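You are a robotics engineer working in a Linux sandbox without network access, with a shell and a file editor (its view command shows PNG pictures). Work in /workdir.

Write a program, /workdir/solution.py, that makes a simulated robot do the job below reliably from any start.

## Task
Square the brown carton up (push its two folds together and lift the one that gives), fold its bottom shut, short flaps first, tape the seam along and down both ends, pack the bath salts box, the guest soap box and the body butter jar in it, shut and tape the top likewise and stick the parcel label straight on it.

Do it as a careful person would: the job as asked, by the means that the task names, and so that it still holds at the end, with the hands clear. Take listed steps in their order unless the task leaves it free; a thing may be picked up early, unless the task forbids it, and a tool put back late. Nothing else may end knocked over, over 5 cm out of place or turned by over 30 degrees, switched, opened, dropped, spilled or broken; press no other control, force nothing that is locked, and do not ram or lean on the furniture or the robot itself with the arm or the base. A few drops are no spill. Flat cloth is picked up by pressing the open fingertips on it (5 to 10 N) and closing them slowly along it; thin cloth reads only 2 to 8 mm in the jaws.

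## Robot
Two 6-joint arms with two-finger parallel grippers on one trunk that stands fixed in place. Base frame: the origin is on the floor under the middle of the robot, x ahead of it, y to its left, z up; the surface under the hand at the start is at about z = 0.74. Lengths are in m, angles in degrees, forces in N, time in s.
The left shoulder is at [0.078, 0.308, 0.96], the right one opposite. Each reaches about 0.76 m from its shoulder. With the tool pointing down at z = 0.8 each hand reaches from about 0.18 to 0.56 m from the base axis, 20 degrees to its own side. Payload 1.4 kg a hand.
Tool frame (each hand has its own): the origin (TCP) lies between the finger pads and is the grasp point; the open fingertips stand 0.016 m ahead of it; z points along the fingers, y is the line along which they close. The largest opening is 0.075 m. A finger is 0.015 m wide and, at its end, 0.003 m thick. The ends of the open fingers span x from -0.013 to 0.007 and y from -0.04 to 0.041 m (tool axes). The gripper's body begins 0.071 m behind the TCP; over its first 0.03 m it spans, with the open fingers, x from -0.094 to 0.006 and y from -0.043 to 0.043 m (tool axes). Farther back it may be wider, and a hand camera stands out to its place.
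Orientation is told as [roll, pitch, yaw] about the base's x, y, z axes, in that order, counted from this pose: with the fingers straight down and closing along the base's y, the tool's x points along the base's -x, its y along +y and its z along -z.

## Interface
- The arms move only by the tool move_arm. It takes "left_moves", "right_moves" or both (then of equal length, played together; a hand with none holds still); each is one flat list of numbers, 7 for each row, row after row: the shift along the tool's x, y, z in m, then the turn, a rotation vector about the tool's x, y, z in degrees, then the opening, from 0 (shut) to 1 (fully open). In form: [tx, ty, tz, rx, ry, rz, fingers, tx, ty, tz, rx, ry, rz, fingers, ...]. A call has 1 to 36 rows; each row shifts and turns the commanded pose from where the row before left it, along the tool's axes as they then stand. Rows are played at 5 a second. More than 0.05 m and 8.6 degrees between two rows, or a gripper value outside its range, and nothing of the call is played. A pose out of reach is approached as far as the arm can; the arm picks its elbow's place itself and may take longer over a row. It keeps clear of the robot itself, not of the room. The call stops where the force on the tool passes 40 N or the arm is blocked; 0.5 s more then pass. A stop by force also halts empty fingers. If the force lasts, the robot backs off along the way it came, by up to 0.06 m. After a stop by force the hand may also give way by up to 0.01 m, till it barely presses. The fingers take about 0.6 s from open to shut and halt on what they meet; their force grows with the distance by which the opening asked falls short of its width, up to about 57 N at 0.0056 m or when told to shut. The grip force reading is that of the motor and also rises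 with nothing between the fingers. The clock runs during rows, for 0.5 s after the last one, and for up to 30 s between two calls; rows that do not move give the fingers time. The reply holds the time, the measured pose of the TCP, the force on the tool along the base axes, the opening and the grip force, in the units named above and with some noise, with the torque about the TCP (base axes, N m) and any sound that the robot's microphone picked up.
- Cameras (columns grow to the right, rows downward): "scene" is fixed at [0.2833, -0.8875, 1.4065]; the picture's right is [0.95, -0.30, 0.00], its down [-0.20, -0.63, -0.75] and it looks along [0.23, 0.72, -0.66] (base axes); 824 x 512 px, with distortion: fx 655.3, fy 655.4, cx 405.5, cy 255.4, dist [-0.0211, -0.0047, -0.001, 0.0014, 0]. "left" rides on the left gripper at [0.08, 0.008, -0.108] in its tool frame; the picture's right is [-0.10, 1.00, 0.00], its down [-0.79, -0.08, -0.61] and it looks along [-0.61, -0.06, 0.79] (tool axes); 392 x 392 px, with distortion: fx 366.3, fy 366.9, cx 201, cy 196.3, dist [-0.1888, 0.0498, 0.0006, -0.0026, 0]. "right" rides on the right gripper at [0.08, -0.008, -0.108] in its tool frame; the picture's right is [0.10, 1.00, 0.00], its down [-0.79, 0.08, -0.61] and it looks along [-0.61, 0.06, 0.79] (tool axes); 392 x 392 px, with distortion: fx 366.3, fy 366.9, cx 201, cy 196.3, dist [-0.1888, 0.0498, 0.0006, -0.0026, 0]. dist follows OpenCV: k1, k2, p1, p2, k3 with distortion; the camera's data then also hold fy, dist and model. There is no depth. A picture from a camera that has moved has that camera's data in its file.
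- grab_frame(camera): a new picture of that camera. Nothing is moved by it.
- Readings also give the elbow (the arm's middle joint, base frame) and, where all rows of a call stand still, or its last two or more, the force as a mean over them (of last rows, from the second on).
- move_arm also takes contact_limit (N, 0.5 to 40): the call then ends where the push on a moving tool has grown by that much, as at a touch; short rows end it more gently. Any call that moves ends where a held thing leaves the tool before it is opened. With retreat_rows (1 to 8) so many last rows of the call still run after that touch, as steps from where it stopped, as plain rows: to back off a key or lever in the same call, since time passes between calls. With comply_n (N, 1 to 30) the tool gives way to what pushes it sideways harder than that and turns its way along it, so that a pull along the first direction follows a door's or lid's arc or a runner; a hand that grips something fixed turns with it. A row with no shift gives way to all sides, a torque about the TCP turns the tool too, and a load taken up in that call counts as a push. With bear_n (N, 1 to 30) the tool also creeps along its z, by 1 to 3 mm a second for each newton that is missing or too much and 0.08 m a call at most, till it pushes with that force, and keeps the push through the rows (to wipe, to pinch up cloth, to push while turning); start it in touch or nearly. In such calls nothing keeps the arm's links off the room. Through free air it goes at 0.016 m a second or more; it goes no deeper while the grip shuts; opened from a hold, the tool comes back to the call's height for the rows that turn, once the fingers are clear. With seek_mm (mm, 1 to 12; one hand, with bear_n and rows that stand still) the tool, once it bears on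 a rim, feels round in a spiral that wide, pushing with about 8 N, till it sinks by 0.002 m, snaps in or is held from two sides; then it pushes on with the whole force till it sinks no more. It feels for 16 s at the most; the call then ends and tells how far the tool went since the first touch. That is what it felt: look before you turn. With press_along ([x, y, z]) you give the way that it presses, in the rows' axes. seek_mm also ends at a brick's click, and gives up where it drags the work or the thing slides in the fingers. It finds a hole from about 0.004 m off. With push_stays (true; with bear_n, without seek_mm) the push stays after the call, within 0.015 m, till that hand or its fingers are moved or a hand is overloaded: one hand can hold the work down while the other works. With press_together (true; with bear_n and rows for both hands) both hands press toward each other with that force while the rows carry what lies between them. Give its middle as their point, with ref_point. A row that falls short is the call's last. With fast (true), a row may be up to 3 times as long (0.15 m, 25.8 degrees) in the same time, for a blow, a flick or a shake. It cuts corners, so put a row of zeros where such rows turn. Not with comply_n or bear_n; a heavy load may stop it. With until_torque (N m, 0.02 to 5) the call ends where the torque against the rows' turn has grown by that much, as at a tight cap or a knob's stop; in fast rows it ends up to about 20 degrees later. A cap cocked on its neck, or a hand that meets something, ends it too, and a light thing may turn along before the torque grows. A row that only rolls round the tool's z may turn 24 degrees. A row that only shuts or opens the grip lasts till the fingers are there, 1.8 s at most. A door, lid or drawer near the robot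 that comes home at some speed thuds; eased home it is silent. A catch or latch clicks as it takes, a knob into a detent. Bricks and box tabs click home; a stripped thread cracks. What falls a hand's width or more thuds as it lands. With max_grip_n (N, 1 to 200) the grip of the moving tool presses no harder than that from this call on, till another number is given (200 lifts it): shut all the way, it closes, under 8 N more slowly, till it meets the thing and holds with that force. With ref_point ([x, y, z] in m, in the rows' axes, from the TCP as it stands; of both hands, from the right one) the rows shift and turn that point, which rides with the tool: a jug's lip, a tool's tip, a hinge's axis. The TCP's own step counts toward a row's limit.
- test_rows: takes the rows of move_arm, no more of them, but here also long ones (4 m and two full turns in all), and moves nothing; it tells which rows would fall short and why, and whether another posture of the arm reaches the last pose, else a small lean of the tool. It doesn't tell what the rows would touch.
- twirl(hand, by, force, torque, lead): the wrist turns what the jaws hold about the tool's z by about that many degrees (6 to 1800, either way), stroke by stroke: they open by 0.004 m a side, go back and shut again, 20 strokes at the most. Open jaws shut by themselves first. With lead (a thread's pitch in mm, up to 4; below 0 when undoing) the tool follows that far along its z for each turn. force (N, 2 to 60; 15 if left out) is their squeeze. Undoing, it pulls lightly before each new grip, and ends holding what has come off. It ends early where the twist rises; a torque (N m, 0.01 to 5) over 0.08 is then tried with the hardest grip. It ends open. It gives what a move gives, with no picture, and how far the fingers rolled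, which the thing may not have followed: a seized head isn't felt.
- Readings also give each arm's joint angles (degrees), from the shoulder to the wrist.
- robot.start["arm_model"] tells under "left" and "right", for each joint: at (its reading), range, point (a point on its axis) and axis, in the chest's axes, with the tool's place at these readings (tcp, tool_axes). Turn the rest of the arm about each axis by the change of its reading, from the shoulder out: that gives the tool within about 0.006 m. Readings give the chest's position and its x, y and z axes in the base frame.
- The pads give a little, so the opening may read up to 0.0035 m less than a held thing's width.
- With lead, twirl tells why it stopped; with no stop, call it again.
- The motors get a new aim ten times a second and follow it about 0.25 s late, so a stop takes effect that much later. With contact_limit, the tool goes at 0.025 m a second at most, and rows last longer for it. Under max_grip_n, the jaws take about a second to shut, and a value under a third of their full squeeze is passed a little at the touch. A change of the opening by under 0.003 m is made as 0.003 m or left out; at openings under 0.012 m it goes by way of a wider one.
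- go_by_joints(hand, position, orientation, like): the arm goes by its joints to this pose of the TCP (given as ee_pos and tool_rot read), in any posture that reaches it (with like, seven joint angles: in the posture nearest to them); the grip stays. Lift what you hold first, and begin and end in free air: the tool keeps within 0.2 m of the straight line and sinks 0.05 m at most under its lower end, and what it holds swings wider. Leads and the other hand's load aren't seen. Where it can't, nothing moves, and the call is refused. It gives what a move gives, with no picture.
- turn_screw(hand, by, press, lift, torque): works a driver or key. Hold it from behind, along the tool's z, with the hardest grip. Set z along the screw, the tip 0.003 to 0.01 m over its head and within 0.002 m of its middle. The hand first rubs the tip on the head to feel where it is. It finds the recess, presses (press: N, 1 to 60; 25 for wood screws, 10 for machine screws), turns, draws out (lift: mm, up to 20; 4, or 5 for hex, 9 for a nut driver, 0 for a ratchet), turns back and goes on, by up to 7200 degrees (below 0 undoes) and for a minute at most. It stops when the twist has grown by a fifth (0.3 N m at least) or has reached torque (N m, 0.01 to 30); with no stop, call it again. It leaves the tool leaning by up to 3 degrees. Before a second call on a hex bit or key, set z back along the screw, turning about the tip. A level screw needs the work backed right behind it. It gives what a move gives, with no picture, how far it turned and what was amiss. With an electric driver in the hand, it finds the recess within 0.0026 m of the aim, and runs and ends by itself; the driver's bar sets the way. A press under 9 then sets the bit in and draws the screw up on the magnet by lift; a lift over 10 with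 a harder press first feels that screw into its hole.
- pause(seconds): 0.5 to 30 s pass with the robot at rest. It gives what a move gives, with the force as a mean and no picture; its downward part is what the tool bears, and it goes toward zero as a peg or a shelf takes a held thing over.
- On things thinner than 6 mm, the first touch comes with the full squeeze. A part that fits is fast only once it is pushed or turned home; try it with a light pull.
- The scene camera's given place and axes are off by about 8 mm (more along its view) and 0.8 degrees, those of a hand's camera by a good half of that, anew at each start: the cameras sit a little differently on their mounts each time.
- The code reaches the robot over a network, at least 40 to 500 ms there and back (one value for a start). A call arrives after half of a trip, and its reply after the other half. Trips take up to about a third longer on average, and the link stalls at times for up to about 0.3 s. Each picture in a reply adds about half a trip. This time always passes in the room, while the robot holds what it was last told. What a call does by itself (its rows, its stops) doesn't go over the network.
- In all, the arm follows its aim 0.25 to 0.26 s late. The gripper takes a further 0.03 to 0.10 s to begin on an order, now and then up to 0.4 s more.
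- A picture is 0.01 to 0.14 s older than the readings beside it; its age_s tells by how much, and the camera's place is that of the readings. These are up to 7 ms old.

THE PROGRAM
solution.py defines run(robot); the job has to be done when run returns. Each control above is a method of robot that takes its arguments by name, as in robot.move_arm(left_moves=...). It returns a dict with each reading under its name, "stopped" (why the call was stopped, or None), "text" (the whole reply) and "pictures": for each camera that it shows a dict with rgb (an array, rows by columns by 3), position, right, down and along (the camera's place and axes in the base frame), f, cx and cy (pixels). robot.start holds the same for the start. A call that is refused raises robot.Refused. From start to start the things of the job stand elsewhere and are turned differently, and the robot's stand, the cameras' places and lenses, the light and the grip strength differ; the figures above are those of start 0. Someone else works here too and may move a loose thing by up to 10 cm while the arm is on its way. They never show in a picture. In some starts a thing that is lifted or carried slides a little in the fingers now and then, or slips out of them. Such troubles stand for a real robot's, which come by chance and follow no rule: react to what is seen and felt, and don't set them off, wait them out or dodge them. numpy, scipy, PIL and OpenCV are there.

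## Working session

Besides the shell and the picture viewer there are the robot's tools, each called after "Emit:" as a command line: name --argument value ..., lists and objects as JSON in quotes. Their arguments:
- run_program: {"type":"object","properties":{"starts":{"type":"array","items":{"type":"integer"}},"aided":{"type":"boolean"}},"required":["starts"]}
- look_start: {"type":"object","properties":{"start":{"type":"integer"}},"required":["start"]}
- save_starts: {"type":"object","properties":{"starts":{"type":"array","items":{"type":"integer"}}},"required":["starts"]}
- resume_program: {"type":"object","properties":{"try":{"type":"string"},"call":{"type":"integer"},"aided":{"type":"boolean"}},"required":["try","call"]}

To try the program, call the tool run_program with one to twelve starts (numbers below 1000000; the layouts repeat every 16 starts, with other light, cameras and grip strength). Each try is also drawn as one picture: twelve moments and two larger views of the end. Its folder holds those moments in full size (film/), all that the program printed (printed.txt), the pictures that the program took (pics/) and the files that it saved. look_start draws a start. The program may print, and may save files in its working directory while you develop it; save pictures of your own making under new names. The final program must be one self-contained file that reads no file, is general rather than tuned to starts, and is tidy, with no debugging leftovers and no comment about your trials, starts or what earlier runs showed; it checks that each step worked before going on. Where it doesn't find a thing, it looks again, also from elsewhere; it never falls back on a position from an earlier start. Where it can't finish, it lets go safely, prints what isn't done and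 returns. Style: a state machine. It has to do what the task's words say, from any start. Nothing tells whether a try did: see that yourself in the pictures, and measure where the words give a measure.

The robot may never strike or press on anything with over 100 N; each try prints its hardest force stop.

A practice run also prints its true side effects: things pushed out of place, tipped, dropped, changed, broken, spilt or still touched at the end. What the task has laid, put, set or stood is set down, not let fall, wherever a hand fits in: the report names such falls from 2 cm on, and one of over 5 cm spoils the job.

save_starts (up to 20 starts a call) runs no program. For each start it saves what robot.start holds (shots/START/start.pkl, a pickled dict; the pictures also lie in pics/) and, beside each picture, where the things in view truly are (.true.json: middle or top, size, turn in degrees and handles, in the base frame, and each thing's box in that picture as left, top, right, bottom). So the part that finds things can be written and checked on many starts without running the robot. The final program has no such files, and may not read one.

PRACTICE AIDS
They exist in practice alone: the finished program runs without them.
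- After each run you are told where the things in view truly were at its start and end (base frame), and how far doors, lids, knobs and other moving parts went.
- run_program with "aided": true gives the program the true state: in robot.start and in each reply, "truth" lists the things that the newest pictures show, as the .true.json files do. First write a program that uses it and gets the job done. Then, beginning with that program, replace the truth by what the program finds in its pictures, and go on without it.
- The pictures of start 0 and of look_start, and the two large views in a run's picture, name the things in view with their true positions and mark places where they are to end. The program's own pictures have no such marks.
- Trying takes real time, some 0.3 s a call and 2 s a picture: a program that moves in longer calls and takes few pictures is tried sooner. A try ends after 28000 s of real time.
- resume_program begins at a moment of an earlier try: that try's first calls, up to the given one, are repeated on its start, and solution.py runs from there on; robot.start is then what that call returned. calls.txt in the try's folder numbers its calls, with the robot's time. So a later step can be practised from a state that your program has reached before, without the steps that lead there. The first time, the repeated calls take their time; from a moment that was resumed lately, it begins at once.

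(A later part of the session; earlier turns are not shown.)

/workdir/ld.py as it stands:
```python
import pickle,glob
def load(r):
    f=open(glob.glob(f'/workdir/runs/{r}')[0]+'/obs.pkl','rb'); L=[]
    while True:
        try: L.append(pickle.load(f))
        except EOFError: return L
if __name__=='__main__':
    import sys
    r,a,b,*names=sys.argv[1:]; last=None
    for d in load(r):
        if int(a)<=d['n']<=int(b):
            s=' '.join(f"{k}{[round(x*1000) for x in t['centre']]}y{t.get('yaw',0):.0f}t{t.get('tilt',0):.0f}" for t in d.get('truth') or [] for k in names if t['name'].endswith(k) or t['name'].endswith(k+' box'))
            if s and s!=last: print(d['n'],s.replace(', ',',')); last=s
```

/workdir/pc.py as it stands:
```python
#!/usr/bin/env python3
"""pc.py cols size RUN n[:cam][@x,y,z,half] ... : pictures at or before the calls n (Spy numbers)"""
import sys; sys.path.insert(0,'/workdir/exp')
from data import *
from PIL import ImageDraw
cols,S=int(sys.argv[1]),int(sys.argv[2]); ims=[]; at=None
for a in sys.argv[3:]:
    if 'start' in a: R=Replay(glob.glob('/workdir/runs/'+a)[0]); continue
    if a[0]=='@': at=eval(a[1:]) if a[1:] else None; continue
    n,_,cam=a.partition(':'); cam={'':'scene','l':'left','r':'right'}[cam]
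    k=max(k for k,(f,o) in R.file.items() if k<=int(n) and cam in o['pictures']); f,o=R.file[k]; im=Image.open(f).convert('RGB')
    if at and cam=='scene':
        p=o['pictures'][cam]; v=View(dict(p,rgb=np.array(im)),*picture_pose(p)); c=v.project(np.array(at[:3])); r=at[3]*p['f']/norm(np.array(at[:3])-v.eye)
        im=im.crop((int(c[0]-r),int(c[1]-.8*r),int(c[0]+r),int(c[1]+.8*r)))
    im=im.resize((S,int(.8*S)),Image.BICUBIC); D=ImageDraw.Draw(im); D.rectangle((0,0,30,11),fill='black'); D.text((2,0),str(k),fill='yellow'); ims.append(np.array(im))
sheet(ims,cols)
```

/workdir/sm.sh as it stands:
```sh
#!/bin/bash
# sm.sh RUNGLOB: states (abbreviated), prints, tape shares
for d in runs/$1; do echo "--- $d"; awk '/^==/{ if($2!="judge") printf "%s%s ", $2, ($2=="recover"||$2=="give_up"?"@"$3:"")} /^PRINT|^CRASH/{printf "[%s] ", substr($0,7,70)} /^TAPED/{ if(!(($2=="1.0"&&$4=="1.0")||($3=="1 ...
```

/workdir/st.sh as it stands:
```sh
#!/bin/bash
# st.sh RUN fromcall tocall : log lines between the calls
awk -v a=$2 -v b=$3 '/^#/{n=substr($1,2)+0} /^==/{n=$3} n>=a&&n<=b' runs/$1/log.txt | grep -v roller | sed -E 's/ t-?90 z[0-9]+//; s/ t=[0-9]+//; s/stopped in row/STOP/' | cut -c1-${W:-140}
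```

Emit:
run_program --starts '[45,46,47,48,49,50,51,53,55,59]' --aided true

```text
start 45: the program ran to its end; ended at 1799 s after 1016 calls; force stops 0; side effects: none; picture: runs/125_start45/film.png
truly, at the start (base frame, m): brown carton middle [0.538, -0.282, 0.742], turned -82.0 degrees; bath salts box middle [0.559, -0.007, 0.763], turned -87.0 degrees; brown carton inside top [0.494, -0.288, 0.828], turned -82.0 degrees; guest soap box middle [0.462, 0.031, 0.759], turned -87.0 degrees; body butter jar middle [0.466, -0.066, 0.764], turned -87.0 degrees; parcel label middle [0.676, -0.039, 0.815], turned -87.0 degrees; brown carton left bottom flap middle [0.444, -0.259, 0.749], turned to 0.0 degrees (shut 90.0, open 0.0); brown carton front bottom flap middle [0.445, -0.295, 0.742], turned to 0.0 degrees (shut 90.0, open 0.0); brown carton left wall middle [0.533, -0.247, 0.749], turned to 2.0 degrees (shut 90.0, open 0.0); brown carton back bottom flap middle [0.469, -0.463, 0.752], turned to 0.0 degrees (shut 90.0, open 0.0); brown carton right bottom flap middle [0.477, -0.497, 0.745], turned to -0.0 degrees (shut 90.0, open 0.0); brown carton left top flap middle [0.622, -0.234, 0.749], turned to 0.0 degrees (shut 90.0, open 0.0); toiletries tray middle [0.509, -0.009, 0.745], turned -87.0 degrees; brown carton back wall middle [0.562, -0.45, 0.752], turned to 178.0 degrees (shut 90.0, open 0.0); brown carton front top flap middle [0.631, -0.269, 0.742], turned to 0.0 degrees (shut 90.0, open 0.0); brown carton right wall middle [0.567, -0.485, 0.745], turned to 2.0 degrees (shut 90.0, open 0.0)
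truly, at the end (base frame, m): brown carton middle [0.561, -0.291, 0.792], turned -88.0 degrees; parcel label middle [0.439, -0.297, 0.845], turned -178.0 degrees; brown carton back top flap middle [0.431, -0.296, 0.843], turned to 90.1 degrees (shut 90.0, open 0.0); brown carton right top flap middle [0.477, -0.373, 0.839], turned to 89.8 degrees (shut 90.0, open 0.0); brown carton back wall middle [0.388, -0.297, 0.792], turned to 90.0 degrees (shut 90.0, open 0.0); brown carton front top flap middle [0.518, -0.293, 0.843], turned to 90.0 degrees (shut 90.0, open 0.0); brown carton right wall middle [0.479, -0.416, 0.792], turned to 90.0 degrees (shut 90.0, open 0.0); brown carton left top flap middle [0.472, -0.216, 0.839], turned to 89.8 degrees (shut 90.0, open 0.0); brown carton left wall middle [0.47, -0.173, 0.792], turned to 90.0 degrees (shut 90.0, open 0.0); blue tape gun middle [0.535, -0.664, 0.769], turned -25.0 degrees
truly, parts that move: brown carton left bottom flap turns from 90 (shut) to 0 (open) degrees: 0 at the start, 0 to 99.6 on the way, 89.7 at the end; brown carton front bottom flap turns from 90 (shut) to 0 (open) degrees: 0 at the start, -1.7 to 90.3 on the way, 90 at the end; brown carton left wall turns from 90 (shut) to 0 (open) degrees: 2 at the start, 2 to 135 on the way, 90 at the end; brown carton back bottom flap turns from 90 (shut) to 0 (open) degrees: 0 at the start, -4.7 to 90.3 on the way, 90 at the end; brown carton right bottom flap turns from 90 (shut) to 0 (open) degrees: -0 at the start, -0 to 110.9 on the way, 89.7 at the end; brown carton left top flap turns from 90 (shut) to 0 (open) degrees: 0 at the start, 0 to 112 on the way, 89.8 at the end; brown carton back wall turns from 90 (shut) to 0 (open) degrees: 178 at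 the start, 45 to 178 on the way, 90 at the end; brown carton front top flap turns from 90 (shut) to 0 (open) degrees: 0 at the start, -2.1 to 90.3 on the way, 90 at the end

start 46: the program ran to its end; ended at 953 s after 527 calls; force stops 0; side effects: none; picture: runs/125_start46/film.png
truly, at the start (base frame, m): brown carton middle [0.51, -0.205, 0.742], turned -90.0 degrees; bath salts box middle [0.54, 0.05, 0.763], turned -90.0 degrees; brown carton inside top [0.465, -0.205, 0.828], turned -90.0 degrees; guest soap box middle [0.445, 0.092, 0.759], turned -90.0 degrees; body butter jar middle [0.445, -0.005, 0.764], turned -90.0 degrees; parcel label middle [0.684, 0.02, 0.815], turned -90.0 degrees; brown carton left bottom flap middle [0.42, -0.17, 0.749], turned to 0.0 degrees (shut 90.0, open 0.0); brown carton front bottom flap middle [0.416, -0.205, 0.742], turned to 0.0 degrees (shut 90.0, open 0.0); toiletries tray middle [0.49, 0.05, 0.745], turned -90.0 degrees; brown carton left wall middle [0.51, -0.17, 0.749], turned to 2.0 degrees (shut 90.0, open 0.0); brown carton back bottom flap middle [0.416, -0.375, 0.752], turned to 0.0 degrees (shut 90.0, open 0.0); brown carton right bottom flap middle [0.42, -0.41, 0.745], turned to -0.0 degrees (shut 90.0, open 0.0); brown carton back wall middle [0.51, -0.375, 0.752], turned to 178.0 degrees (shut 90.0, open 0.0); brown carton left top flap middle [0.6, -0.17, 0.749], turned to 0.0 degrees (shut 90.0, open 0.0); brown carton front top flap middle [0.604, -0.205, 0.742], turned to 0.0 degrees (shut 90.0, open 0.0); brown carton right wall middle [0.51, -0.41, 0.745], turned to 2.0 degrees (shut 90.0, open 0.0)
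truly, at the end (base frame, m): brown carton middle [0.459, -0.324, 0.876], turned 177.0 degrees; bath salts box middle [0.54, 0.05, 0.763], turned -90.0 degrees; brown carton inside top [0.455, -0.411, 0.921], turned 177.0 degrees; guest soap box middle [0.445, 0.092, 0.759], turned -90.0 degrees; body butter jar middle [0.445, -0.005, 0.764], turned -90.0 degrees; parcel label middle [0.684, 0.02, 0.815], turned -90.0 degrees; brown carton right bottom flap middle [0.377, -0.407, 0.923], turned to 90.0 degrees (shut 90.0, open 0.0); brown carton front bottom flap middle [0.457, -0.367, 0.927], turned to 90.2 degrees (shut 90.0, open 0.0); brown carton back bottom flap middle [0.454, -0.455, 0.927], turned to 90.2 degrees (shut 90.0, open 0.0); brown carton left bottom flap middle [0.534, -0.415, 0.923], turned to 90.0 degrees (shut 90.0, open 0.0); brown carton right wall middle [0.333, -0.405, 0.876], turned to 90.3 degrees (shut 90.0, open 0.0); brown carton back wall middle [0.451, -0.498, 0.876], turned to 89.7 degrees (shut 90.0, open 0.0); brown carton left wall middle [0.577, -0.417, 0.876], turned to 90.3 degrees (shut 90.0, open 0.0); brown carton right top flap middle [0.334, -0.405, 0.787], turned to 0.6 degrees (shut 90.0, open 0.0); brown carton back top flap middle [0.451, -0.498, 0.783], turned to -0.2 degrees (shut 90.0, open 0.0)
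truly, parts that move: brown carton left bottom flap turns from 90 (shut) to 0 (open) degrees: 0 at the start, 0 to 90.5 on the way, 90 at the end; brown carton front bottom flap turns from 90 (shut) to 0 (open) degrees: 0 at the start, -4.1 to 90.3 on the way, 90.2 at the end; brown carton left wall turns from 90 (shut) to 0 (open) degrees: 2 at the start, 2 to 135 on the way, 90.3 at the end; brown carton back bottom flap turns from 90 (shut) to 0 (open) degrees: 0 at the start, -9.4 to 90.3 on the way, 90.2 at the end; brown carton right bottom flap turns from 90 (shut) to 0 (open) degrees: -0 at the start, -0 to 107.4 on the way, 90 at the end; brown carton back wall turns from 90 (shut) to 0 (open) degrees: 178 at the start, 45 to 178 on the way, 89.7 at the end; brown carton left top flap turns from 90 (shut) to 0 (open) degrees: 0 at the start, 0 to 0 on the way, -0 at the end; brown carton front top flap turns from 90 (shut) to 0 (open) degrees: 0 at the start, -6.1 to 3.7 on the way, 1.1 at the end
short_flaps: the short flaps jam
short_flaps: the short flaps jam
short_flaps: the short flaps jam
short_flaps: the short flaps jam
spin: a pose was out of reach
spin: stopped in row 28 (left hand): the arm was blocked; the commanded pose is now the measured
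spin: stopped in row 6 (left hand): the arm was blocked; the commanded pose is now the measured

start 47: the program ran to its end; ended at 2233 s after 1015 calls; force stops 0; side effects: none; picture: runs/125_start47/film.png
truly, at the start (base frame, m): brown carton middle [0.51, -0.205, 0.742], turned -90.0 degrees; bath salts box middle [0.54, 0.05, 0.763], turned -90.0 degrees; brown carton inside top [0.465, -0.205, 0.828], turned -90.0 degrees; guest soap box middle [0.445, 0.092, 0.759], turned -90.0 degrees; body butter jar middle [0.445, -0.005, 0.764], turned -90.0 degrees; parcel label middle [0.684, 0.02, 0.815], turned -90.0 degrees; brown carton left bottom flap middle [0.42, -0.17, 0.749], turned to 0.0 degrees (shut 90.0, open 0.0); brown carton front bottom flap middle [0.416, -0.205, 0.742], turned to 0.0 degrees (shut 90.0, open 0.0); brown carton left wall middle [0.51, -0.17, 0.749], turned to 2.0 degrees (shut 90.0, open 0.0); brown carton back bottom flap middle [0.416, -0.375, 0.752], turned to 0.0 degrees (shut 90.0, open 0.0); brown carton right bottom flap middle [0.42, -0.41, 0.745], turned to -0.0 degrees (shut 90.0, open 0.0); brown carton back wall middle [0.51, -0.375, 0.752], turned to 178.0 degrees (shut 90.0, open 0.0); brown carton left top flap middle [0.6, -0.17, 0.749], turned to 0.0 degrees (shut 90.0, open 0.0); brown carton front top flap middle [0.604, -0.205, 0.742], turned to 0.0 degrees (shut 90.0, open 0.0); brown carton right wall middle [0.51, -0.41, 0.745], turned to 2.0 degrees (shut 90.0, open 0.0); toiletries tray middle [0.49, 0.05, 0.745], turned -90.0 degrees
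truly, at the end (base frame, m): brown carton middle [0.55, -0.229, 0.792], turned -88.0 degrees; parcel label middle [0.425, -0.237, 0.845], turned -179.0 degrees; brown carton right top flap middle [0.466, -0.311, 0.839], turned to 89.9 degrees (shut 90.0, open 0.0); brown carton back top flap middle [0.419, -0.233, 0.843], turned to 90.1 degrees (shut 90.0, open 0.0); brown carton right wall middle [0.467, -0.354, 0.792], turned to 90.0 degrees (shut 90.0, open 0.0); brown carton back wall middle [0.376, -0.235, 0.792], turned to 90.0 degrees (shut 90.0, open 0.0); brown carton front top flap middle [0.506, -0.23, 0.843], turned to 90.1 degrees (shut 90.0, open 0.0); brown carton left top flap middle [0.46, -0.153, 0.839], turned to 89.9 degrees (shut 90.0, open 0.0); brown carton left wall middle [0.458, -0.11, 0.792], turned to 90.0 degrees (shut 90.0, open 0.0); blue tape gun middle [0.54, -0.622, 0.769], turned 1.0 degrees; toiletries tray middle [0.49, 0.05, 0.745], turned -90.0 degrees
truly, parts that move: brown carton left bottom flap turns from 90 (shut) to 0 (open) degrees: 0 at the start, -0.6 to 106.7 on the way, 89.7 at the end; brown carton front bottom flap turns from 90 (shut) to 0 (open) degrees: 0 at the start, -3.5 to 90.3 on the way, 90 at the end; brown carton left wall turns from 90 (shut) to 0 (open) degrees: 2 at the start, 2 to 135 on the way, 90 at the end; brown carton back bottom flap turns from 90 (shut) to 0 (open) degrees: 0 at the start, -11.2 to 90.3 on the way, 90 at the end; brown carton right bottom flap turns from 90 (shut) to 0 (open) degrees: -0 at the start, -0 to 110.7 on the way, 89.7 at the end; brown carton back wall turns from 90 (shut) to 0 (open) degrees: 178 at the start, 45 to 178 on the way, 90 at the end; brown carton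 left top flap turns from 90 (shut) to 0 (open) degrees: 0 at the start, 0 to 108.7 on the way, 89.9 at the end; brown carton front top flap turns from 90 (shut) to 0 (open) degrees: 0 at the start, -2.3 to 90.3 on the way, 90.1 at the end

start 48: the program ran to its end; ended at 1938 s after 1013 calls; force stops 0; side effects: none; picture: runs/125_start48/film.png
truly, at the start (base frame, m): brown carton middle [0.499, -0.241, 0.742], turned -100.0 degrees; bath salts box middle [0.547, 0.049, 0.763], turned -89.0 degrees; brown carton inside top [0.455, -0.234, 0.828], turned -100.0 degrees; guest soap box middle [0.452, 0.089, 0.759], turned -89.0 degrees; body butter jar middle [0.454, -0.008, 0.764], turned -89.0 degrees; parcel label middle [0.674, 0.067, 0.815], turned -96.0 degrees; brown carton front bottom flap middle [0.406, -0.225, 0.742], turned to 0.0 degrees (shut 90.0, open 0.0); brown carton left bottom flap middle [0.417, -0.191, 0.749], turned to 0.0 degrees (shut 90.0, open 0.0); brown carton back bottom flap middle [0.376, -0.392, 0.752], turned to 0.0 degrees (shut 90.0, open 0.0); brown carton left wall middle [0.505, -0.207, 0.749], turned to 2.0 degrees (shut 90.0, open 0.0); brown carton right bottom flap middle [0.374, -0.427, 0.745], turned to -0.0 degrees (shut 90.0, open 0.0); brown carton back wall middle [0.469, -0.409, 0.752], turned to 178.0 degrees (shut 90.0, open 0.0); brown carton right wall middle [0.462, -0.443, 0.745], turned to 2.0 degrees (shut 90.0, open 0.0); brown carton left top flap middle [0.594, -0.223, 0.749], turned to 0.0 degrees (shut 90.0, open 0.0); brown carton front top flap middle [0.591, -0.258, 0.742], turned to 0.0 degrees (shut 90.0, open 0.0); brown carton back top flap middle [0.561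, -0.425, 0.752], turned to 0.0 degrees (shut 90.0, open 0.0)
truly, at the end (base frame, m): brown carton middle [0.56, -0.234, 0.792], turned -87.0 degrees; parcel label middle [0.433, -0.247, 0.845], turned -177.0 degrees; brown carton right top flap middle [0.478, -0.318, 0.839], turned to 89.8 degrees (shut 90.0, open 0.0); brown carton back top flap middle [0.43, -0.242, 0.843], turned to 90.1 degrees (shut 90.0, open 0.0); brown carton right wall middle [0.48, -0.361, 0.792], turned to 89.9 degrees (shut 90.0, open 0.0); brown carton back wall middle [0.387, -0.245, 0.792], turned to 90.1 degrees (shut 90.0, open 0.0); brown carton front top flap middle [0.517, -0.237, 0.843], turned to 90.1 degrees (shut 90.0, open 0.0); brown carton left top flap middle [0.469, -0.161, 0.839], turned to 89.8 degrees (shut 90.0, open 0.0); brown carton left wall middle [0.466, -0.118, 0.792], turned to 89.9 degrees (shut 90.0, open 0.0); blue tape gun middle [0.515, -0.632, 0.769], turned 1.0 degrees
truly, parts that move: brown carton front bottom flap turns from 90 (shut) to 0 (open) degrees: 0 at the start, -2.4 to 90.3 on the way, 90 at the end; brown carton left bottom flap turns from 90 (shut) to 0 (open) degrees: 0 at the start, 0 to 105.5 on the way, 89.7 at the end; brown carton back bottom flap turns from 90 (shut) to 0 (open) degrees: 0 at the start, -11.8 to 90.3 on the way, 90 at the end; brown carton left wall turns from 90 (shut) to 0 (open) degrees: 2 at the start, 2 to 135 on the way, 89.9 at the end; brown carton right bottom flap turns from 90 (shut) to 0 (open) degrees: -0 at the start, -0 to 107.7 on the way, 89.7 at the end; brown carton back wall turns from 90 (shut) to 0 (open) degrees: 178 at the start, 45 to 178 on the way, 90.1 at the end; brown carton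 right wall turns from 90 (shut) to 0 (open) degrees: 2 at the start, 2 to 135 on the way, 89.9 at the end; brown carton left top flap turns from 90 (shut) to 0 (open) degrees: 0 at the start, 0 to 109.5 on the way, 89.8 at the end

start 49: the program ran to its end; ended at 1948 s after 1011 calls; force stops 0; side effects: none; picture: runs/125_start49/film.png
truly, at the start (base frame, m): brown carton middle [0.507, -0.204, 0.742], turned -85.0 degrees; bath salts box middle [0.54, 0.05, 0.763], turned -90.0 degrees; brown carton inside top [0.463, -0.208, 0.828], turned -85.0 degrees; guest soap box middle [0.445, 0.092, 0.759], turned -90.0 degrees; body butter jar middle [0.445, -0.005, 0.764], turned -90.0 degrees; parcel label middle [0.683, 0.057, 0.815], turned -88.0 degrees; brown carton left bottom flap middle [0.415, -0.176, 0.749], turned to 0.0 degrees (shut 90.0, open 0.0); brown carton front bottom flap middle [0.414, -0.212, 0.742], turned to 0.0 degrees (shut 90.0, open 0.0); brown carton left wall middle [0.505, -0.169, 0.749], turned to 2.0 degrees (shut 90.0, open 0.0); brown carton back bottom flap middle [0.427, -0.381, 0.752], turned to 0.0 degrees (shut 90.0, open 0.0); brown carton right bottom flap middle [0.434, -0.416, 0.745], turned to -0.0 degrees (shut 90.0, open 0.0); brown carton back wall middle [0.521, -0.373, 0.752], turned to 178.0 degrees (shut 90.0, open 0.0); brown carton left top flap middle [0.594, -0.162, 0.749], turned to 0.0 degrees (shut 90.0, open 0.0); brown carton right wall middle [0.524, -0.409, 0.745], turned to 2.0 degrees (shut 90.0, open 0.0); brown carton front top flap middle [0.601, -0.197, 0.742], turned to 0.0 degrees (shut 90.0, open 0.0); brown carton back top flap middle [0.614, -0.366, 0.752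], turned to 0.0 degrees (shut 90.0, open 0.0)
truly, at the end (base frame, m): brown carton middle [0.551, -0.233, 0.792], turned -90.0 degrees; parcel label middle [0.428, -0.238, 0.845], turned 179.0 degrees; brown carton right top flap middle [0.464, -0.311, 0.839], turned to 89.9 degrees (shut 90.0, open 0.0); brown carton back top flap middle [0.421, -0.232, 0.843], turned to 90.2 degrees (shut 90.0, open 0.0); brown carton right wall middle [0.464, -0.355, 0.792], turned to 90.1 degrees (shut 90.0, open 0.0); brown carton front top flap middle [0.508, -0.233, 0.843], turned to 90.1 degrees (shut 90.0, open 0.0); brown carton back wall middle [0.378, -0.232, 0.792], turned to 89.9 degrees (shut 90.0, open 0.0); brown carton left top flap middle [0.465, -0.154, 0.839], turned to 89.9 degrees (shut 90.0, open 0.0); brown carton left wall middle [0.465, -0.111, 0.792], turned to 90.1 degrees (shut 90.0, open 0.0); blue tape gun middle [0.527, -0.564, 0.769], turned -17.0 degrees
truly, parts that move: brown carton left bottom flap turns from 90 (shut) to 0 (open) degrees: 0 at the start, 0 to 106 on the way, 89.7 at the end; brown carton front bottom flap turns from 90 (shut) to 0 (open) degrees: 0 at the start, -3.4 to 90.3 on the way, 90 at the end; brown carton left wall turns from 90 (shut) to 0 (open) degrees: 2 at the start, 2 to 135 on the way, 90.1 at the end; brown carton back bottom flap turns from 90 (shut) to 0 (open) degrees: 0 at the start, -8.6 to 90.3 on the way, 90 at the end; brown carton right bottom flap turns from 90 (shut) to 0 (open) degrees: -0 at the start, -0 to 109 on the way, 89.7 at the end; brown carton back wall turns from 90 (shut) to 0 (open) degrees: 178 at the start, 45 to 178 on the way, 89.9 at the end; brown carton left top flap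 turns from 90 (shut) to 0 (open) degrees: 0 at the start, 0 to 108.3 on the way, 89.9 at the end; brown carton right wall turns from 90 (shut) to 0 (open) degrees: 2 at the start, 2 to 135 on the way, 90.1 at the end

start 50: the program ran to its end; ended at 1943 s after 1064 calls; force stops 0; side effects: none; picture: runs/125_start50/film.png
truly, at the start (base frame, m): brown carton middle [0.509, -0.158, 0.742], turned -108.0 degrees; bath salts box middle [0.54, 0.1, 0.763], turned -90.0 degrees; brown carton inside top [0.467, -0.144, 0.828], turned -108.0 degrees; guest soap box middle [0.445, 0.142, 0.759], turned -90.0 degrees; body butter jar middle [0.445, 0.045, 0.764], turned -90.0 degrees; parcel label middle [0.655, 0.108, 0.815], turned -97.0 degrees; brown carton back bottom flap middle [0.368, -0.291, 0.752], turned to 0.0 degrees (shut 90.0, open 0.0); brown carton front bottom flap middle [0.42, -0.129, 0.742], turned to 0.0 degrees (shut 90.0, open 0.0); brown carton left bottom flap middle [0.434, -0.097, 0.749], turned to 0.0 degrees (shut 90.0, open 0.0); brown carton back wall middle [0.458, -0.32, 0.752], turned to 178.0 degrees (shut 90.0, open 0.0); brown carton left wall middle [0.52, -0.124, 0.749], turned to 2.0 degrees (shut 90.0, open 0.0); brown carton back top flap middle [0.547, -0.348, 0.752], turned to 0.0 degrees (shut 90.0, open 0.0); brown carton front top flap middle [0.599, -0.186, 0.742], turned to 0.0 degrees (shut 90.0, open 0.0); brown carton left top flap middle [0.605, -0.151, 0.749], turned to 0.0 degrees (shut 90.0, open 0.0); toiletries tray middle [0.49, 0.1, 0.745], turned -90.0 degrees
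truly, at the end (base frame, m): brown carton middle [0.55, -0.179, 0.792], turned -87.0 degrees; parcel label middle [0.426, -0.185, 0.845], turned -178.0 degrees; brown carton right top flap middle [0.467, -0.262, 0.839], turned to 89.8 degrees (shut 90.0, open 0.0); brown carton right wall middle [0.469, -0.305, 0.792], turned to 89.9 degrees (shut 90.0, open 0.0); brown carton back top flap middle [0.419, -0.186, 0.843], turned to 90.1 degrees (shut 90.0, open 0.0); brown carton front top flap middle [0.507, -0.181, 0.843], turned to 90.1 degrees (shut 90.0, open 0.0); brown carton back wall middle [0.376, -0.188, 0.792], turned to 90.1 degrees (shut 90.0, open 0.0); brown carton left top flap middle [0.459, -0.105, 0.839], turned to 89.8 degrees (shut 90.0, open 0.0); blue tape gun middle [0.518, -0.578, 0.769], turned -17.0 degrees; brown carton left wall middle [0.457, -0.062, 0.792], turned to 89.9 degrees (shut 90.0, open 0.0); toiletries tray middle [0.491, 0.105, 0.745], turned -91.0 degrees
truly, parts that move: brown carton back bottom flap turns from 90 (shut) to 0 (open) degrees: 0 at the start, -7.5 to 90.3 on the way, 90 at the end; brown carton front bottom flap turns from 90 (shut) to 0 (open) degrees: 0 at the start, -5.3 to 90.3 on the way, 90 at the end; brown carton left bottom flap turns from 90 (shut) to 0 (open) degrees: 0 at the start, 0 to 97.9 on the way, 89.7 at the end; brown carton back wall turns from 90 (shut) to 0 (open) degrees: 178 at the start, 45 to 178 on the way, 90.1 at the end; brown carton left wall turns from 90 (shut) to 0 (open) degrees: 2 at the start, 2 to 135 on the way, 89.9 at the end; brown carton back top flap turns from 90 (shut) to 0 (open) degrees: 0 at the start, -2 to 90.1 on the way, 90.1 at the end; brown carton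 front top flap turns from 90 (shut) to 0 (open) degrees: 0 at the start, -0.9 to 90.3 on the way, 90.1 at the end; brown carton left top flap turns from 90 (shut) to 0 (open) degrees: 0 at the start, -0.1 to 108.3 on the way, 89.8 at the end

start 51: the program ran to its end; ended at 1817 s after 1035 calls; force stops 0; side effects: none; picture: runs/125_start51/film.png
truly, at the start (base frame, m): brown carton middle [0.46, -0.155, 0.742], turned -90.0 degrees; bath salts box middle [0.473, 0.074, 0.763], turned -156.0 degrees; brown carton inside top [0.415, -0.155, 0.828], turned -90.0 degrees; guest soap box middle [0.473, 0.177, 0.759], turned -156.0 degrees; body butter jar middle [0.384, 0.138, 0.764], turned -156.0 degrees; parcel label middle [0.634, 0.07, 0.815], turned -90.0 degrees; brown carton left bottom flap middle [0.37, -0.12, 0.749], turned to 0.0 degrees (shut 90.0, open 0.0); brown carton front bottom flap middle [0.366, -0.155, 0.742], turned to 0.0 degrees (shut 90.0, open 0.0); brown carton left wall middle [0.46, -0.12, 0.749], turned to 2.0 degrees (shut 90.0, open 0.0); brown carton back bottom flap middle [0.366, -0.325, 0.752], turned to 0.0 degrees (shut 90.0, open 0.0); brown carton right bottom flap middle [0.37, -0.36, 0.745], turned to -0.0 degrees (shut 90.0, open 0.0); brown carton back wall middle [0.46, -0.325, 0.752], turned to 178.0 degrees (shut 90.0, open 0.0); brown carton left top flap middle [0.55, -0.12, 0.749], turned to 0.0 degrees (shut 90.0, open 0.0); brown carton front top flap middle [0.554, -0.155, 0.742], turned to 0.0 degrees (shut 90.0, open 0.0); brown carton right wall middle [0.46, -0.36, 0.745], turned to 2.0 degrees (shut 90.0, open 0.0); brown carton back top flap middle [0.554, -0.325, 0.752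], turned to 0.0 degrees (shut 90.0, open 0.0)
truly, at the end (base frame, m): brown carton middle [0.54, -0.2, 0.792], turned -88.0 degrees; parcel label middle [0.416, -0.206, 0.845], turned -178.0 degrees; brown carton right top flap middle [0.457, -0.283, 0.839], turned to 89.8 degrees (shut 90.0, open 0.0); brown carton back top flap middle [0.41, -0.206, 0.843], turned to 90.0 degrees (shut 90.0, open 0.0); brown carton right wall middle [0.459, -0.326, 0.792], turned to 89.9 degrees (shut 90.0, open 0.0); brown carton front top flap middle [0.497, -0.202, 0.843], turned to 90.1 degrees (shut 90.0, open 0.0); brown carton back wall middle [0.367, -0.208, 0.792], turned to 90.1 degrees (shut 90.0, open 0.0); brown carton left top flap middle [0.45, -0.125, 0.839], turned to 89.8 degrees (shut 90.0, open 0.0); blue tape gun middle [0.491, -0.572, 0.769], turned 0.0 degrees; brown carton left wall middle [0.448, -0.082, 0.792], turned to 89.9 degrees (shut 90.0, open 0.0); toiletries tray middle [0.453, 0.119, 0.745], turned -156.0 degrees
truly, parts that move: brown carton left bottom flap turns from 90 (shut) to 0 (open) degrees: 0 at the start, -0.9 to 102.6 on the way, 89.7 at the end; brown carton front bottom flap turns from 90 (shut) to 0 (open) degrees: 0 at the start, -3.7 to 90.3 on the way, 90 at the end; brown carton left wall turns from 90 (shut) to 0 (open) degrees: 2 at the start, 2 to 135 on the way, 89.9 at the end; brown carton back bottom flap turns from 90 (shut) to 0 (open) degrees: 0 at the start, -7.4 to 90.3 on the way, 90 at the end; brown carton right bottom flap turns from 90 (shut) to 0 (open) degrees: -0 at the start, -0 to 107.5 on the way, 89.7 at the end; brown carton back wall turns from 90 (shut) to 0 (open) degrees: 178 at the start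, 45 to 178 on the way, 90.1 at the end; brown carton left top flap turns from 90 (shut) to 0 (open) degrees: 0 at the start, 0 to 108.2 on the way, 89.8 at the end; brown carton front top flap turns from 90 (shut) to 0 (open) degrees: 0 at the start, -1.3 to 90.3 on the way, 90.1 at the end

start 53: the program ran to its end; ended at 2346 s after 1091 calls; force stops 0; side effects: none; picture: runs/125_start53/film.png
truly, at the start (base frame, m): brown carton middle [0.511, -0.173, 0.742], turned -94.0 degrees; bath salts box middle [0.54, 0.1, 0.763], turned -90.0 degrees; brown carton inside top [0.466, -0.17, 0.828], turned -94.0 degrees; guest soap box middle [0.445, 0.142, 0.759], turned -90.0 degrees; body butter jar middle [0.445, 0.045, 0.764], turned -90.0 degrees; parcel label middle [0.684, 0.07, 0.815], turned -90.0 degrees; brown carton front bottom flap middle [0.417, -0.166, 0.742], turned to 0.0 degrees (shut 90.0, open 0.0); brown carton left bottom flap middle [0.424, -0.132, 0.749], turned to 0.0 degrees (shut 90.0, open 0.0); brown carton back bottom flap middle [0.406, -0.336, 0.752], turned to 0.0 degrees (shut 90.0, open 0.0); brown carton left wall middle [0.513, -0.138, 0.749], turned to 2.0 degrees (shut 90.0, open 0.0); brown carton back wall middle [0.5, -0.342, 0.752], turned to 178.0 degrees (shut 90.0, open 0.0); brown carton left top flap middle [0.603, -0.144, 0.749], turned to 0.0 degrees (shut 90.0, open 0.0); brown carton front top flap middle [0.605, -0.179, 0.742], turned to 0.0 degrees (shut 90.0, open 0.0); brown carton back top flap middle [0.593, -0.348, 0.752], turned to 0.0 degrees (shut 90.0, open 0.0); toiletries tray middle [0.49, 0.1, 0.745], turned -90.0 degrees
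truly, at the end (base frame, m): brown carton middle [0.557, -0.185, 0.792], turned -89.0 degrees; parcel label middle [0.437, -0.184, 0.845], turned -180.0 degrees; brown carton right top flap middle [0.472, -0.265, 0.839], turned to 89.8 degrees (shut 90.0, open 0.0); brown carton right wall middle [0.473, -0.308, 0.792], turned to 90.0 degrees (shut 90.0, open 0.0); brown carton back top flap middle [0.427, -0.187, 0.843], turned to 90.1 degrees (shut 90.0, open 0.0); brown carton back wall middle [0.384, -0.188, 0.792], turned to 90.0 degrees (shut 90.0, open 0.0); brown carton front top flap middle [0.514, -0.185, 0.843], turned to 90.1 degrees (shut 90.0, open 0.0); brown carton left top flap middle [0.469, -0.107, 0.839], turned to 89.8 degrees (shut 90.0, open 0.0); blue tape gun middle [0.539, -0.57, 0.769], turned 0.0 degrees; toiletries tray middle [0.49, 0.101, 0.745], turned -91.0 degrees; brown carton left wall middle [0.468, -0.064, 0.792], turned to 90.0 degrees (shut 90.0, open 0.0)
truly, parts that move: brown carton front bottom flap turns from 90 (shut) to 0 (open) degrees: 0 at the start, -1.8 to 90.3 on the way, 90 at the end; brown carton left bottom flap turns from 90 (shut) to 0 (open) degrees: 0 at the start, 0 to 106.4 on the way, 89.7 at the end; brown carton back bottom flap turns from 90 (shut) to 0 (open) degrees: 0 at the start, -10.3 to 90.3 on the way, 90 at the end; brown carton left wall turns from 90 (shut) to 0 (open) degrees: 2 at the start, 2 to 135 on the way, 90 at the end; brown carton back wall turns from 90 (shut) to 0 (open) degrees: 178 at the start, 45 to 178 on the way, 90 at the end; brown carton left top flap turns from 90 (shut) to 0 (open) degrees: 0 at the start, 0 to 106.9 on the way, 89.8 at the end; brown carton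 front top flap turns from 90 (shut) to 0 (open) degrees: 0 at the start, -1.9 to 90.3 on the way, 90.1 at the end; brown carton back top flap turns from 90 (shut) to 0 (open) degrees: 0 at the start, -2.5 to 90.1 on the way, 90.1 at the end
tape: stopped in row 1 (right hand): the held thing left the tool; the commanded pose is now the

start 55: the program ran to its end; ended at 1822 s after 1057 calls; force stops 0; side effects: none; picture: runs/125_start55/film.png
truly, at the start (base frame, m): brown carton middle [0.41, -0.155, 0.742], turned -90.0 degrees; bath salts box middle [0.416, 0.141, 0.763], turned -5.0 degrees; brown carton inside top [0.365, -0.155, 0.828], turned -90.0 degrees; guest soap box middle [0.366, 0.05, 0.759], turned -5.0 degrees; body butter jar middle [0.463, 0.042, 0.764], turned -5.0 degrees; parcel label middle [0.584, 0.07, 0.815], turned -90.0 degrees; brown carton front bottom flap middle [0.316, -0.155, 0.742], turned to 0.0 degrees (shut 90.0, open 0.0); brown carton back bottom flap middle [0.316, -0.325, 0.752], turned to 0.0 degrees (shut 90.0, open 0.0); brown carton left bottom flap middle [0.32, -0.12, 0.749], turned to 0.0 degrees (shut 90.0, open 0.0); brown carton back wall middle [0.41, -0.325, 0.752], turned to 178.0 degrees (shut 90.0, open 0.0); brown carton left wall middle [0.41, -0.12, 0.749], turned to 2.0 degrees (shut 90.0, open 0.0); brown carton front top flap middle [0.504, -0.155, 0.742], turned to 0.0 degrees (shut 90.0, open 0.0); brown carton left top flap middle [0.5, -0.12, 0.749], turned to 0.0 degrees (shut 90.0, open 0.0); brown carton back top flap middle [0.504, -0.325, 0.752], turned to 0.0 degrees (shut 90.0, open 0.0); toiletries tray middle [0.412, 0.091, 0.745], turned -5.0 degrees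; carton leaflet middle [0.72, -0.24, 0.873], turned -90.0 degrees
truly, at the end (base frame, m): brown carton middle [0.536, -0.205, 0.792], turned -90.0 degrees; parcel label middle [0.409, -0.207, 0.845], turned 179.0 degrees; brown carton right top flap middle [0.449, -0.283, 0.839], turned to 89.8 degrees (shut 90.0, open 0.0); brown carton right wall middle [0.449, -0.327, 0.792], turned to 89.9 degrees (shut 90.0, open 0.0); brown carton back top flap middle [0.405, -0.205, 0.843], turned to 89.9 degrees (shut 90.0, open 0.0); brown carton front top flap middle [0.493, -0.205, 0.843], turned to 90.1 degrees (shut 90.0, open 0.0); brown carton back wall middle [0.362, -0.205, 0.792], turned to 90.1 degrees (shut 90.0, open 0.0); brown carton left top flap middle [0.449, -0.126, 0.839], turned to 89.8 degrees (shut 90.0, open 0.0); blue tape gun middle [0.439, -0.57, 0.769], turned 0.0 degrees; brown carton left wall middle [0.449, -0.083, 0.792], turned to 89.9 degrees (shut 90.0, open 0.0); toiletries tray middle [0.411, 0.095, 0.745], turned -4.0 degrees; carton leaflet middle [0.72, -0.24, 0.873], turned -90.0 degrees
truly, parts that move: brown carton front bottom flap turns from 90 (shut) to 0 (open) degrees: 0 at the start, -4.7 to 90.3 on the way, 90 at the end; brown carton back bottom flap turns from 90 (shut) to 0 (open) degrees: 0 at the start, -13.8 to 90.3 on the way, 90 at the end; brown carton left bottom flap turns from 90 (shut) to 0 (open) degrees: 0 at the start, -0.9 to 104.1 on the way, 89.7 at the end; brown carton back wall turns from 90 (shut) to 0 (open) degrees: 178 at the start, 45 to 178 on the way, 90.1 at the end; brown carton left wall turns from 90 (shut) to 0 (open) degrees: 2 at the start, 2 to 135 on the way, 89.9 at the end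; brown carton front top flap turns from 90 (shut) to 0 (open) degrees: 0 at the start, -2.4 to 90.3 on the way, 90.1 at the end; brown carton left top flap turns from 90 (shut) to 0 (open) degrees: 0 at the start, 0 to 109.6 on the way, 89.8 at the end; brown carton back top flap turns from 90 (shut) to 0 (open) degrees: 0 at the start, -2.8 to 90 on the way, 89.9 at the end

start 59: the program ran to its end; ended at 1870 s after 1112 calls; force stops 1, the hardest at 40 N; side effects: none; picture: runs/125_start59/film.png
truly, at the start (base frame, m): brown carton middle [0.496, -0.181, 0.742], turned -87.0 degrees; bath salts box middle [0.504, 0.071, 0.763], turned -165.0 degrees; brown carton inside top [0.451, -0.183, 0.828], turned -87.0 degrees; guest soap box middle [0.52, 0.173, 0.759], turned -165.0 degrees; body butter jar middle [0.426, 0.149, 0.764], turned -165.0 degrees; parcel label middle [0.678, 0.088, 0.815], turned -78.0 degrees; brown carton front bottom flap middle [0.402, -0.186, 0.742], turned to 0.0 degrees (shut 90.0, open 0.0); brown carton left bottom flap middle [0.404, -0.15, 0.749], turned to 0.0 degrees (shut 90.0, open 0.0); brown carton left wall middle [0.494, -0.146, 0.749], turned to 2.0 degrees (shut 90.0, open 0.0); brown carton back bottom flap middle [0.411, -0.355, 0.752], turned to 0.0 degrees (shut 90.0, open 0.0); brown carton back wall middle [0.505, -0.35, 0.752], turned to 178.0 degrees (shut 90.0, open 0.0); brown carton left top flap middle [0.583, -0.141, 0.749], turned to 0.0 degrees (shut 90.0, open 0.0); brown carton front top flap middle [0.589, -0.175, 0.742], turned to 0.0 degrees (shut 90.0, open 0.0); brown carton back top flap middle [0.599, -0.345, 0.752], turned to 0.0 degrees (shut 90.0,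 open 0.0); toiletries tray middle [0.491, 0.119, 0.745], turned -165.0 degrees; carton leaflet middle [0.791, -0.242, 0.873], turned -101.0 degrees
truly, at the end (base frame, m): brown carton middle [0.553, -0.193, 0.792], turned -92.0 degrees; bath salts box middle [0.443, 0.076, 0.763], turned 111.0 degrees; parcel label middle [0.432, -0.189, 0.845], turned 177.0 degrees; brown carton right top flap middle [0.463, -0.268, 0.839], turned to 89.8 degrees (shut 90.0, open 0.0); brown carton right wall middle [0.461, -0.311, 0.792], turned to 89.9 degrees (shut 90.0, open 0.0); brown carton back top flap middle [0.423, -0.188, 0.843], turned to 90.1 degrees (shut 90.0, open 0.0); brown carton front top flap middle [0.51, -0.191, 0.843], turned to 90.1 degrees (shut 90.0, open 0.0); brown carton back wall middle [0.38, -0.186, 0.792], turned to 90.1 degrees (shut 90.0, open 0.0); brown carton left top flap middle [0.47, -0.111, 0.839], turned to 89.8 degrees (shut 90.0, open 0.0); blue tape gun middle [0.504, -0.574, 0.769], turned -3.0 degrees; toiletries tray middle [0.492, 0.125, 0.745], turned -160.0 degrees; brown carton left wall middle [0.472, -0.068, 0.792], turned to 89.9 degrees (shut 90.0, open 0.0)
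truly, parts that move: brown carton front bottom flap turns from 90 (shut) to 0 (open) degrees: 0 at the start, -1.5 to 90.3 on the way, 90 at the end; brown carton left bottom flap turns from 90 (shut) to 0 (open) degrees: 0 at the start, 0 to 100.3 on the way, 89.7 at the end; brown carton left wall turns from 90 (shut) to 0 (open) degrees: 2 at the start, 2 to 135 on the way, 89.9 at the end; brown carton back bottom flap turns from 90 (shut) to 0 (open) degrees: 0 at the start, -9.5 to 90.3 on the way, 90 at the end; brown carton back wall turns from 90 (shut) to 0 (open) degrees: 178 at the start, 45 to 178 on the way, 90.1 at the end; brown carton left top flap turns from 90 (shut) to 0 (open) degrees: 0 at the start, 0 to 109.8 on the way, 89.8 at the end; brown carton front top flap turns from 90 (shut) to 0 (open) degrees: 0 at the start, -1.2 to 90.3 on the way, 90.1 at the end; brown carton back top flap turns from 90 (shut) to 0 (open) degrees: 0 at the start, -3.1 to 90.2 on the way, 90.1 at the end
stand: stopped in row 25 (right hand): the force on the tool passed its limit at 40 N (the readin
```

```bash
cd /workdir; ./sm.sh "125*"; grep -nE "^(== pack|== judge|SEE (salts|soap|jar)|CONFIRM (salts|soap|jar)|rooms|relay|width|IN |PRINT)" runs/125_start59/log.txt | sed -n '/pack/,$p' | cut -c1-170 | head -50
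```

```text
--- runs/125_start45
survey square stand FLAPS tape TAPE turn_over PACK6 pack shift FLAPS TAPE return_gun return_gun label press_label check_label finish END label(2,-36,2) yaw0.0 tilt0(2,2)
--- runs/125_start46
survey square stand short_flaps [short_flaps: the short flaps jam] recover@165 short_flaps [short_flaps: the short flaps jam] recover@187 shift shift short_flaps [short_flaps: the short flaps jam] recover@249 shift short_flaps [short_flaps: the short flaps jam] recover@293 shift far_flap near_flap tape tape spin [spin: a pose was out of reach] recover@502 ? spin [spin: stopped in row 28 (left hand): the arm was blocked; the commande] recover@513 spin [spin: stopped in row 6 (left hand): the arm was blocked; the commanded] recover@526 
--- runs/125_start47
survey square stand FLAPS tape TAPE turn_over PACK6 pack shift FLAPS TAPE return_gun return_gun label press_label check_label finish END label(4,-38,2) yaw-1.0 tilt0(2,2)
--- runs/125_start48
survey square stand FLAPS tape TAPE turn_over PACK6 pack shift FLAPS TAPE return_gun return_gun label press_label check_label finish END label(5,-41,2) yaw0.0 tilt0(2,2)
--- runs/125_start49
survey square stand FLAPS tape TAPE turn_over PACK6 pack shift FLAPS TAPE return_gun return_gun label press_label check_label finish END label(5,-37,2) yaw-1.0 tilt0(2,2)
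--- runs/125_start50
survey square stand FLAPS tape TAPE turn_over PACK6 pack pack shift FLAPS TAPE return_gun return_gun label press_label check_label finish END label(0,-37,2) yaw-1.0 tilt0(2,2)
--- runs/125_start51
survey square stand FLAPS tape TAPE turn_over PACK6 pack pack shift FLAPS TAPE return_gun return_gun label press_label check_label finish END label(1,-38,2) yaw-0.0 tilt0(2,2)
--- runs/125_start53
survey square stand FLAPS tape [tape: stopped in row 1 (right hand): the held thing left the tool; the] recover@252 tape TAPE turn_over PACK6 pack pack shift FLAPS TAPE return_gun return_gun label press_label check_label finish END label(-3,-33,2) yaw-1.0 tilt0(2,2)
--- runs/125_start55
survey square stand FLAPS tape TAPE turn_over PACK6 pack shift FLAPS TAPE return_gun return_gun label press_label check_label finish END label(2,-40,2) yaw-1.0 tilt0(2,2)
--- runs/125_start59
survey square stand [stand: stopped in row 25 (right hand): the force on the tool passed it] recover@132 ? FLAPS tape TAPE turn_over ? turn_over PACK6 pack pack shift FLAPS TAPE return_gun return_gun label press_label check_label finish END label(1,-34,2) yaw-1.0 tilt0(2,3)
404:== pack 506 t=904
407:SEE jar 0 (-1,-4,0) [1.  0.8] miss(-1,-4,0) tilt0
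408:rooms jar (-4,1,7,6,-1,-7,-13,-18,-26,-14,-2,8,0,-12,-23) (5,5,90) direct 7
412:CONFIRM jar (6,8,-1) [0.97 0.38] miss(5,4,0) tilt0
415:width 0.0485
422:== pack 528 t=947
424:SEE jar 0 (-1,-6,90) [0.98 0.41] miss(-2,-4,0) tilt0
425:== judge 532 t=950
429:IN salts(-305,40,23)t0 soap(-407,56,19)t0 jar(48,-34,27)t0
430:== pack 538 t=956
433:SEE soap 0 (-3,-3,0) [0.94 1.  ] miss(-2,-2,0) tilt0
434:rooms soap (-4,1,7,6,-1,-7,-13,-21,-26,-15,-2,8,7,2,-8) (5,5,90) direct -170
435:relay soap (493,-34,180) -20 8
439:CONFIRM soap (0,-1,0) [0.94 1.  ] miss(-3,-3,0) tilt0
442:width 0.05
449:== pack 560 t=991
452:SEE soap 0 (-1,-2,-180) [0.99 1.  ] miss(-2,-1,-1) tilt0
453:rooms soap (-4,1,7,6,-1,-7,-13,-21,-26,-15,-2,8,7,2,-8) (-5,5,-90) direct 6
457:CONFIRM soap (4,1,0) [1. 1.] miss(2,-1,-1) tilt0
460:width 0.05
467:== pack 582 t=1031
469:SEE soap 0 (-4,-3,179) [0.9  0.94] miss(-1,-2,0) tilt0
470:== judge 586 t=1036
474:IN salts(-305,41,23)t0 soap(-42,-36,22)t0 jar(48,-33,27)t0
475:== pack 592 t=1043
479:SEE salts 0 (-1,-3,0) [0.99 1.  ] miss(-2,-3,0) tilt0
480:rooms salts (-47,-43,-37,-30,-22,-13,-5,3,9,3,-9,-21,-31,-44,-56) (14,-14,-89) direct -143
481:relay salts (433,86,105) -5 3
485:CONFIRM salts (-5,4,0) [0.96 0.78] miss(-7,0,0) tilt0
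488:width 0.0522
495:== pack 615 t=1083
498:SEE salts 0 (0,0,0) [0.98 0.98] miss(-1,-3,0) tilt0
499:rooms salts (-47,-43,-37,-30,-22,-13,-5,3,9,3,-9,-21,-31,-44,-56) (14,-14,-89) direct 13
503:CONFIRM salts (5,1,0) [0.99 0.96] miss(4,-3,0) tilt0
506:width 0.0559
513:== pack 637 t=1132
515:SEE salts 0 (-69,-13,185) [0.5  0.25] miss(-10,-325,-16) tilt0
517:SEE salts 0 (-69,-13,185) [0.58 0.33] miss(-10,-325,-16) tilt0
519:SEE salts 2 (40,-20,0) [0.78 0.  ] miss(98,-332,-22) tilt0
521:SEE salts 0 (-147,-96,184) [0.73 0.  ] miss(-88,-408,-18) tilt0
523:SEE salts 0 (60,39,33) [0.39 0.  ] miss(119,-273,12) tilt0
525:SEE salts 2 (-12,236,105) [0.57 0.27] miss(47,-76,83) tilt0
527:SEE salts 2 (-57,-86,-90) [0.72 0.14] miss(2,-398,68) tilt0
529:SEE salts 0 (-142,-134,183) [0.65 0.  ] miss(-83,-446,-18) tilt0
530:== judge 670 t=1163
534:IN salts(-310,-20,23)t0 soap(-42,-36,22)t0 jar(48,-33,27)t0
550:== judge 694 t=1200
554:IN salts(-241,-27,23)t0 soap(-42,-36,22)t0 jar(48,-34,27)t0
570:== judge 715 t=1235
610:== judge 765 t=1308
```

```bash
cd /workdir; W=200 ./st.sh 125_start59 600 640; python3 ld.py 125_start59 615 640 salts | tail -24 | cut -c1-100; python3 -W ignore pc.py 4 390 125_start59 @0.45,-0.05,0.8,0.3 626 639 626:r 639:r
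```

```text
#600 R(368,-379,1007)e(4,2,-2)f(4,0,1)w75 up(462,-229,-90,90)(1,0,1,0) 
#601 L(498,72,799)e(-3,-1,4)f(-1,0,1)w75 up(462,-229,-90,90)(1,0,1,0) 
#603 L(500,74,793)e(-1,1,-2)f(4,-2,1)w75 up(462,-229,-90,90)(1,0,1,0) 
CONFIRM salts (-5,4,0) [0.96 0.78] miss(-7,0,0) tilt0
#607 L(500,75,757)e(-1,1,2)f(-2,0,2)w75 up(462,-229,-90,90)(1,0,1,0) 
#608 L(502,75,755)e(1,1,0)f(9,-4,4)w52 up(462,-229,-90,90)(1,0,1,0) 
width 0.0522
#609 L(505,74,809)e(3,0,-7)f(2,0,-5)w52 up(462,-229,-90,90)(1,0,1,0) 
#610 L(433,87,813)e(-1,2,-2)f(8,-6,-4)w52 up(462,-229,-90,90)(1,0,1,0) 
#611 L(433,86,773)e(0,1,3)f(0,0,1)w52 up(462,-229,-90,90)(1,0,1,0) 
#613 L(433,86,768)e(-1,1,-2)f(3,-1,-2)w52 up(462,-229,-90,90)(1,0,1,0) 
#614 L(432,87,756)e(-1,2,5)f(0,1,8)w52 up(462,-229,-90,90)(1,0,1,0) 
#615 L(437,84,809)e(3,0,-6)f(2,0,-2)w62 up(462,-229,-90,90)(1,0,1,0) 
== pack 615
#616 L(398,39,995)e(2,1,-3)f(-2,1,-4)w75 up(462,-229,-90,90)(1,0,1,0) 
#617 R(347,-70,1041)e(3,-1,-5)f(-3,-1,-2)w75 up(462,-229,-90,90)(1,0,1,0) 
SEE salts 0 (0,0,0) [0.98 0.98] miss(-1,-3,0) tilt0
rooms salts (-47,-43,-37,-30,-22,-13,-5,3,9,3,-9,-21,-31,-44,-56) (14,-14,-89) direct 13
#622 L(364,379,1009)e(0,-3,1)f(5,2,2)w75 up(462,-229,-90,90)(1,0,1,0) 
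#623 R(431,87,797)e(-2,0,2)f(-2,-1,2)w75 up(462,-229,-90,90)(1,0,1,0) 
#625 R(431,86,789)e(-2,-1,-6)f(10,9,-2)w75 up(462,-229,-90,90)(1,0,1,0) 
CONFIRM salts (5,1,0) [0.99 0.96] miss(4,-3,0) tilt0
#629 R(432,86,755)e(-1,-2,0)f(0,0,2)w75 up(462,-229,-90,90)(1,0,1,0) 
#630 R(434,86,753)e(1,-1,-2)f(-9,-6,1)w56 up(462,-229,-90,90)(1,0,1,0) 
width 0.0559
#631 R(438,89,814)e(4,2,-1)f(-7,-6,0)w7 up(462,-229,-90,90)(1,0,1,0) 
#632 R(478,-233,978)e(3,-1,1)f(6,3,2)w0 up(462,-229,-90,90)(1,0,1,0) 
#633 R(505,-234,784)e(1,-2,2)f(0,0,2)w0 up(462,-229,-90,90)(1,0,1,0) 
#635 R(504,-233,780)e(-1,-1,-2)f(2,0,1)w0 up(462,-229,-90,90)(1,0,1,0) 
#636 R(503,-233,764)e(-1,-1,1)f(0,0,4)w0 up(462,-229,-90,90)(1,0,1,0) 
#637 R(480,-229,971)e(5,3,-6)f(0,-1,-3)w62 up(462,-229,-90,90)(1,0,1,0) 
== pack 637
#638 R(473,-249,990)e(3,3,-2)f(-4,-3,-2)w75 up(462,-229,-90,90)(1,0,1,0) 
SEE salts 0 (-69,-13,185) [0.5  0.25] miss(-10,-325,-16) tilt0
615 salts[437,84,763]y105t0
630 salts[436,82,763]y106t0
631 salts[443,76,763]y111t0
```

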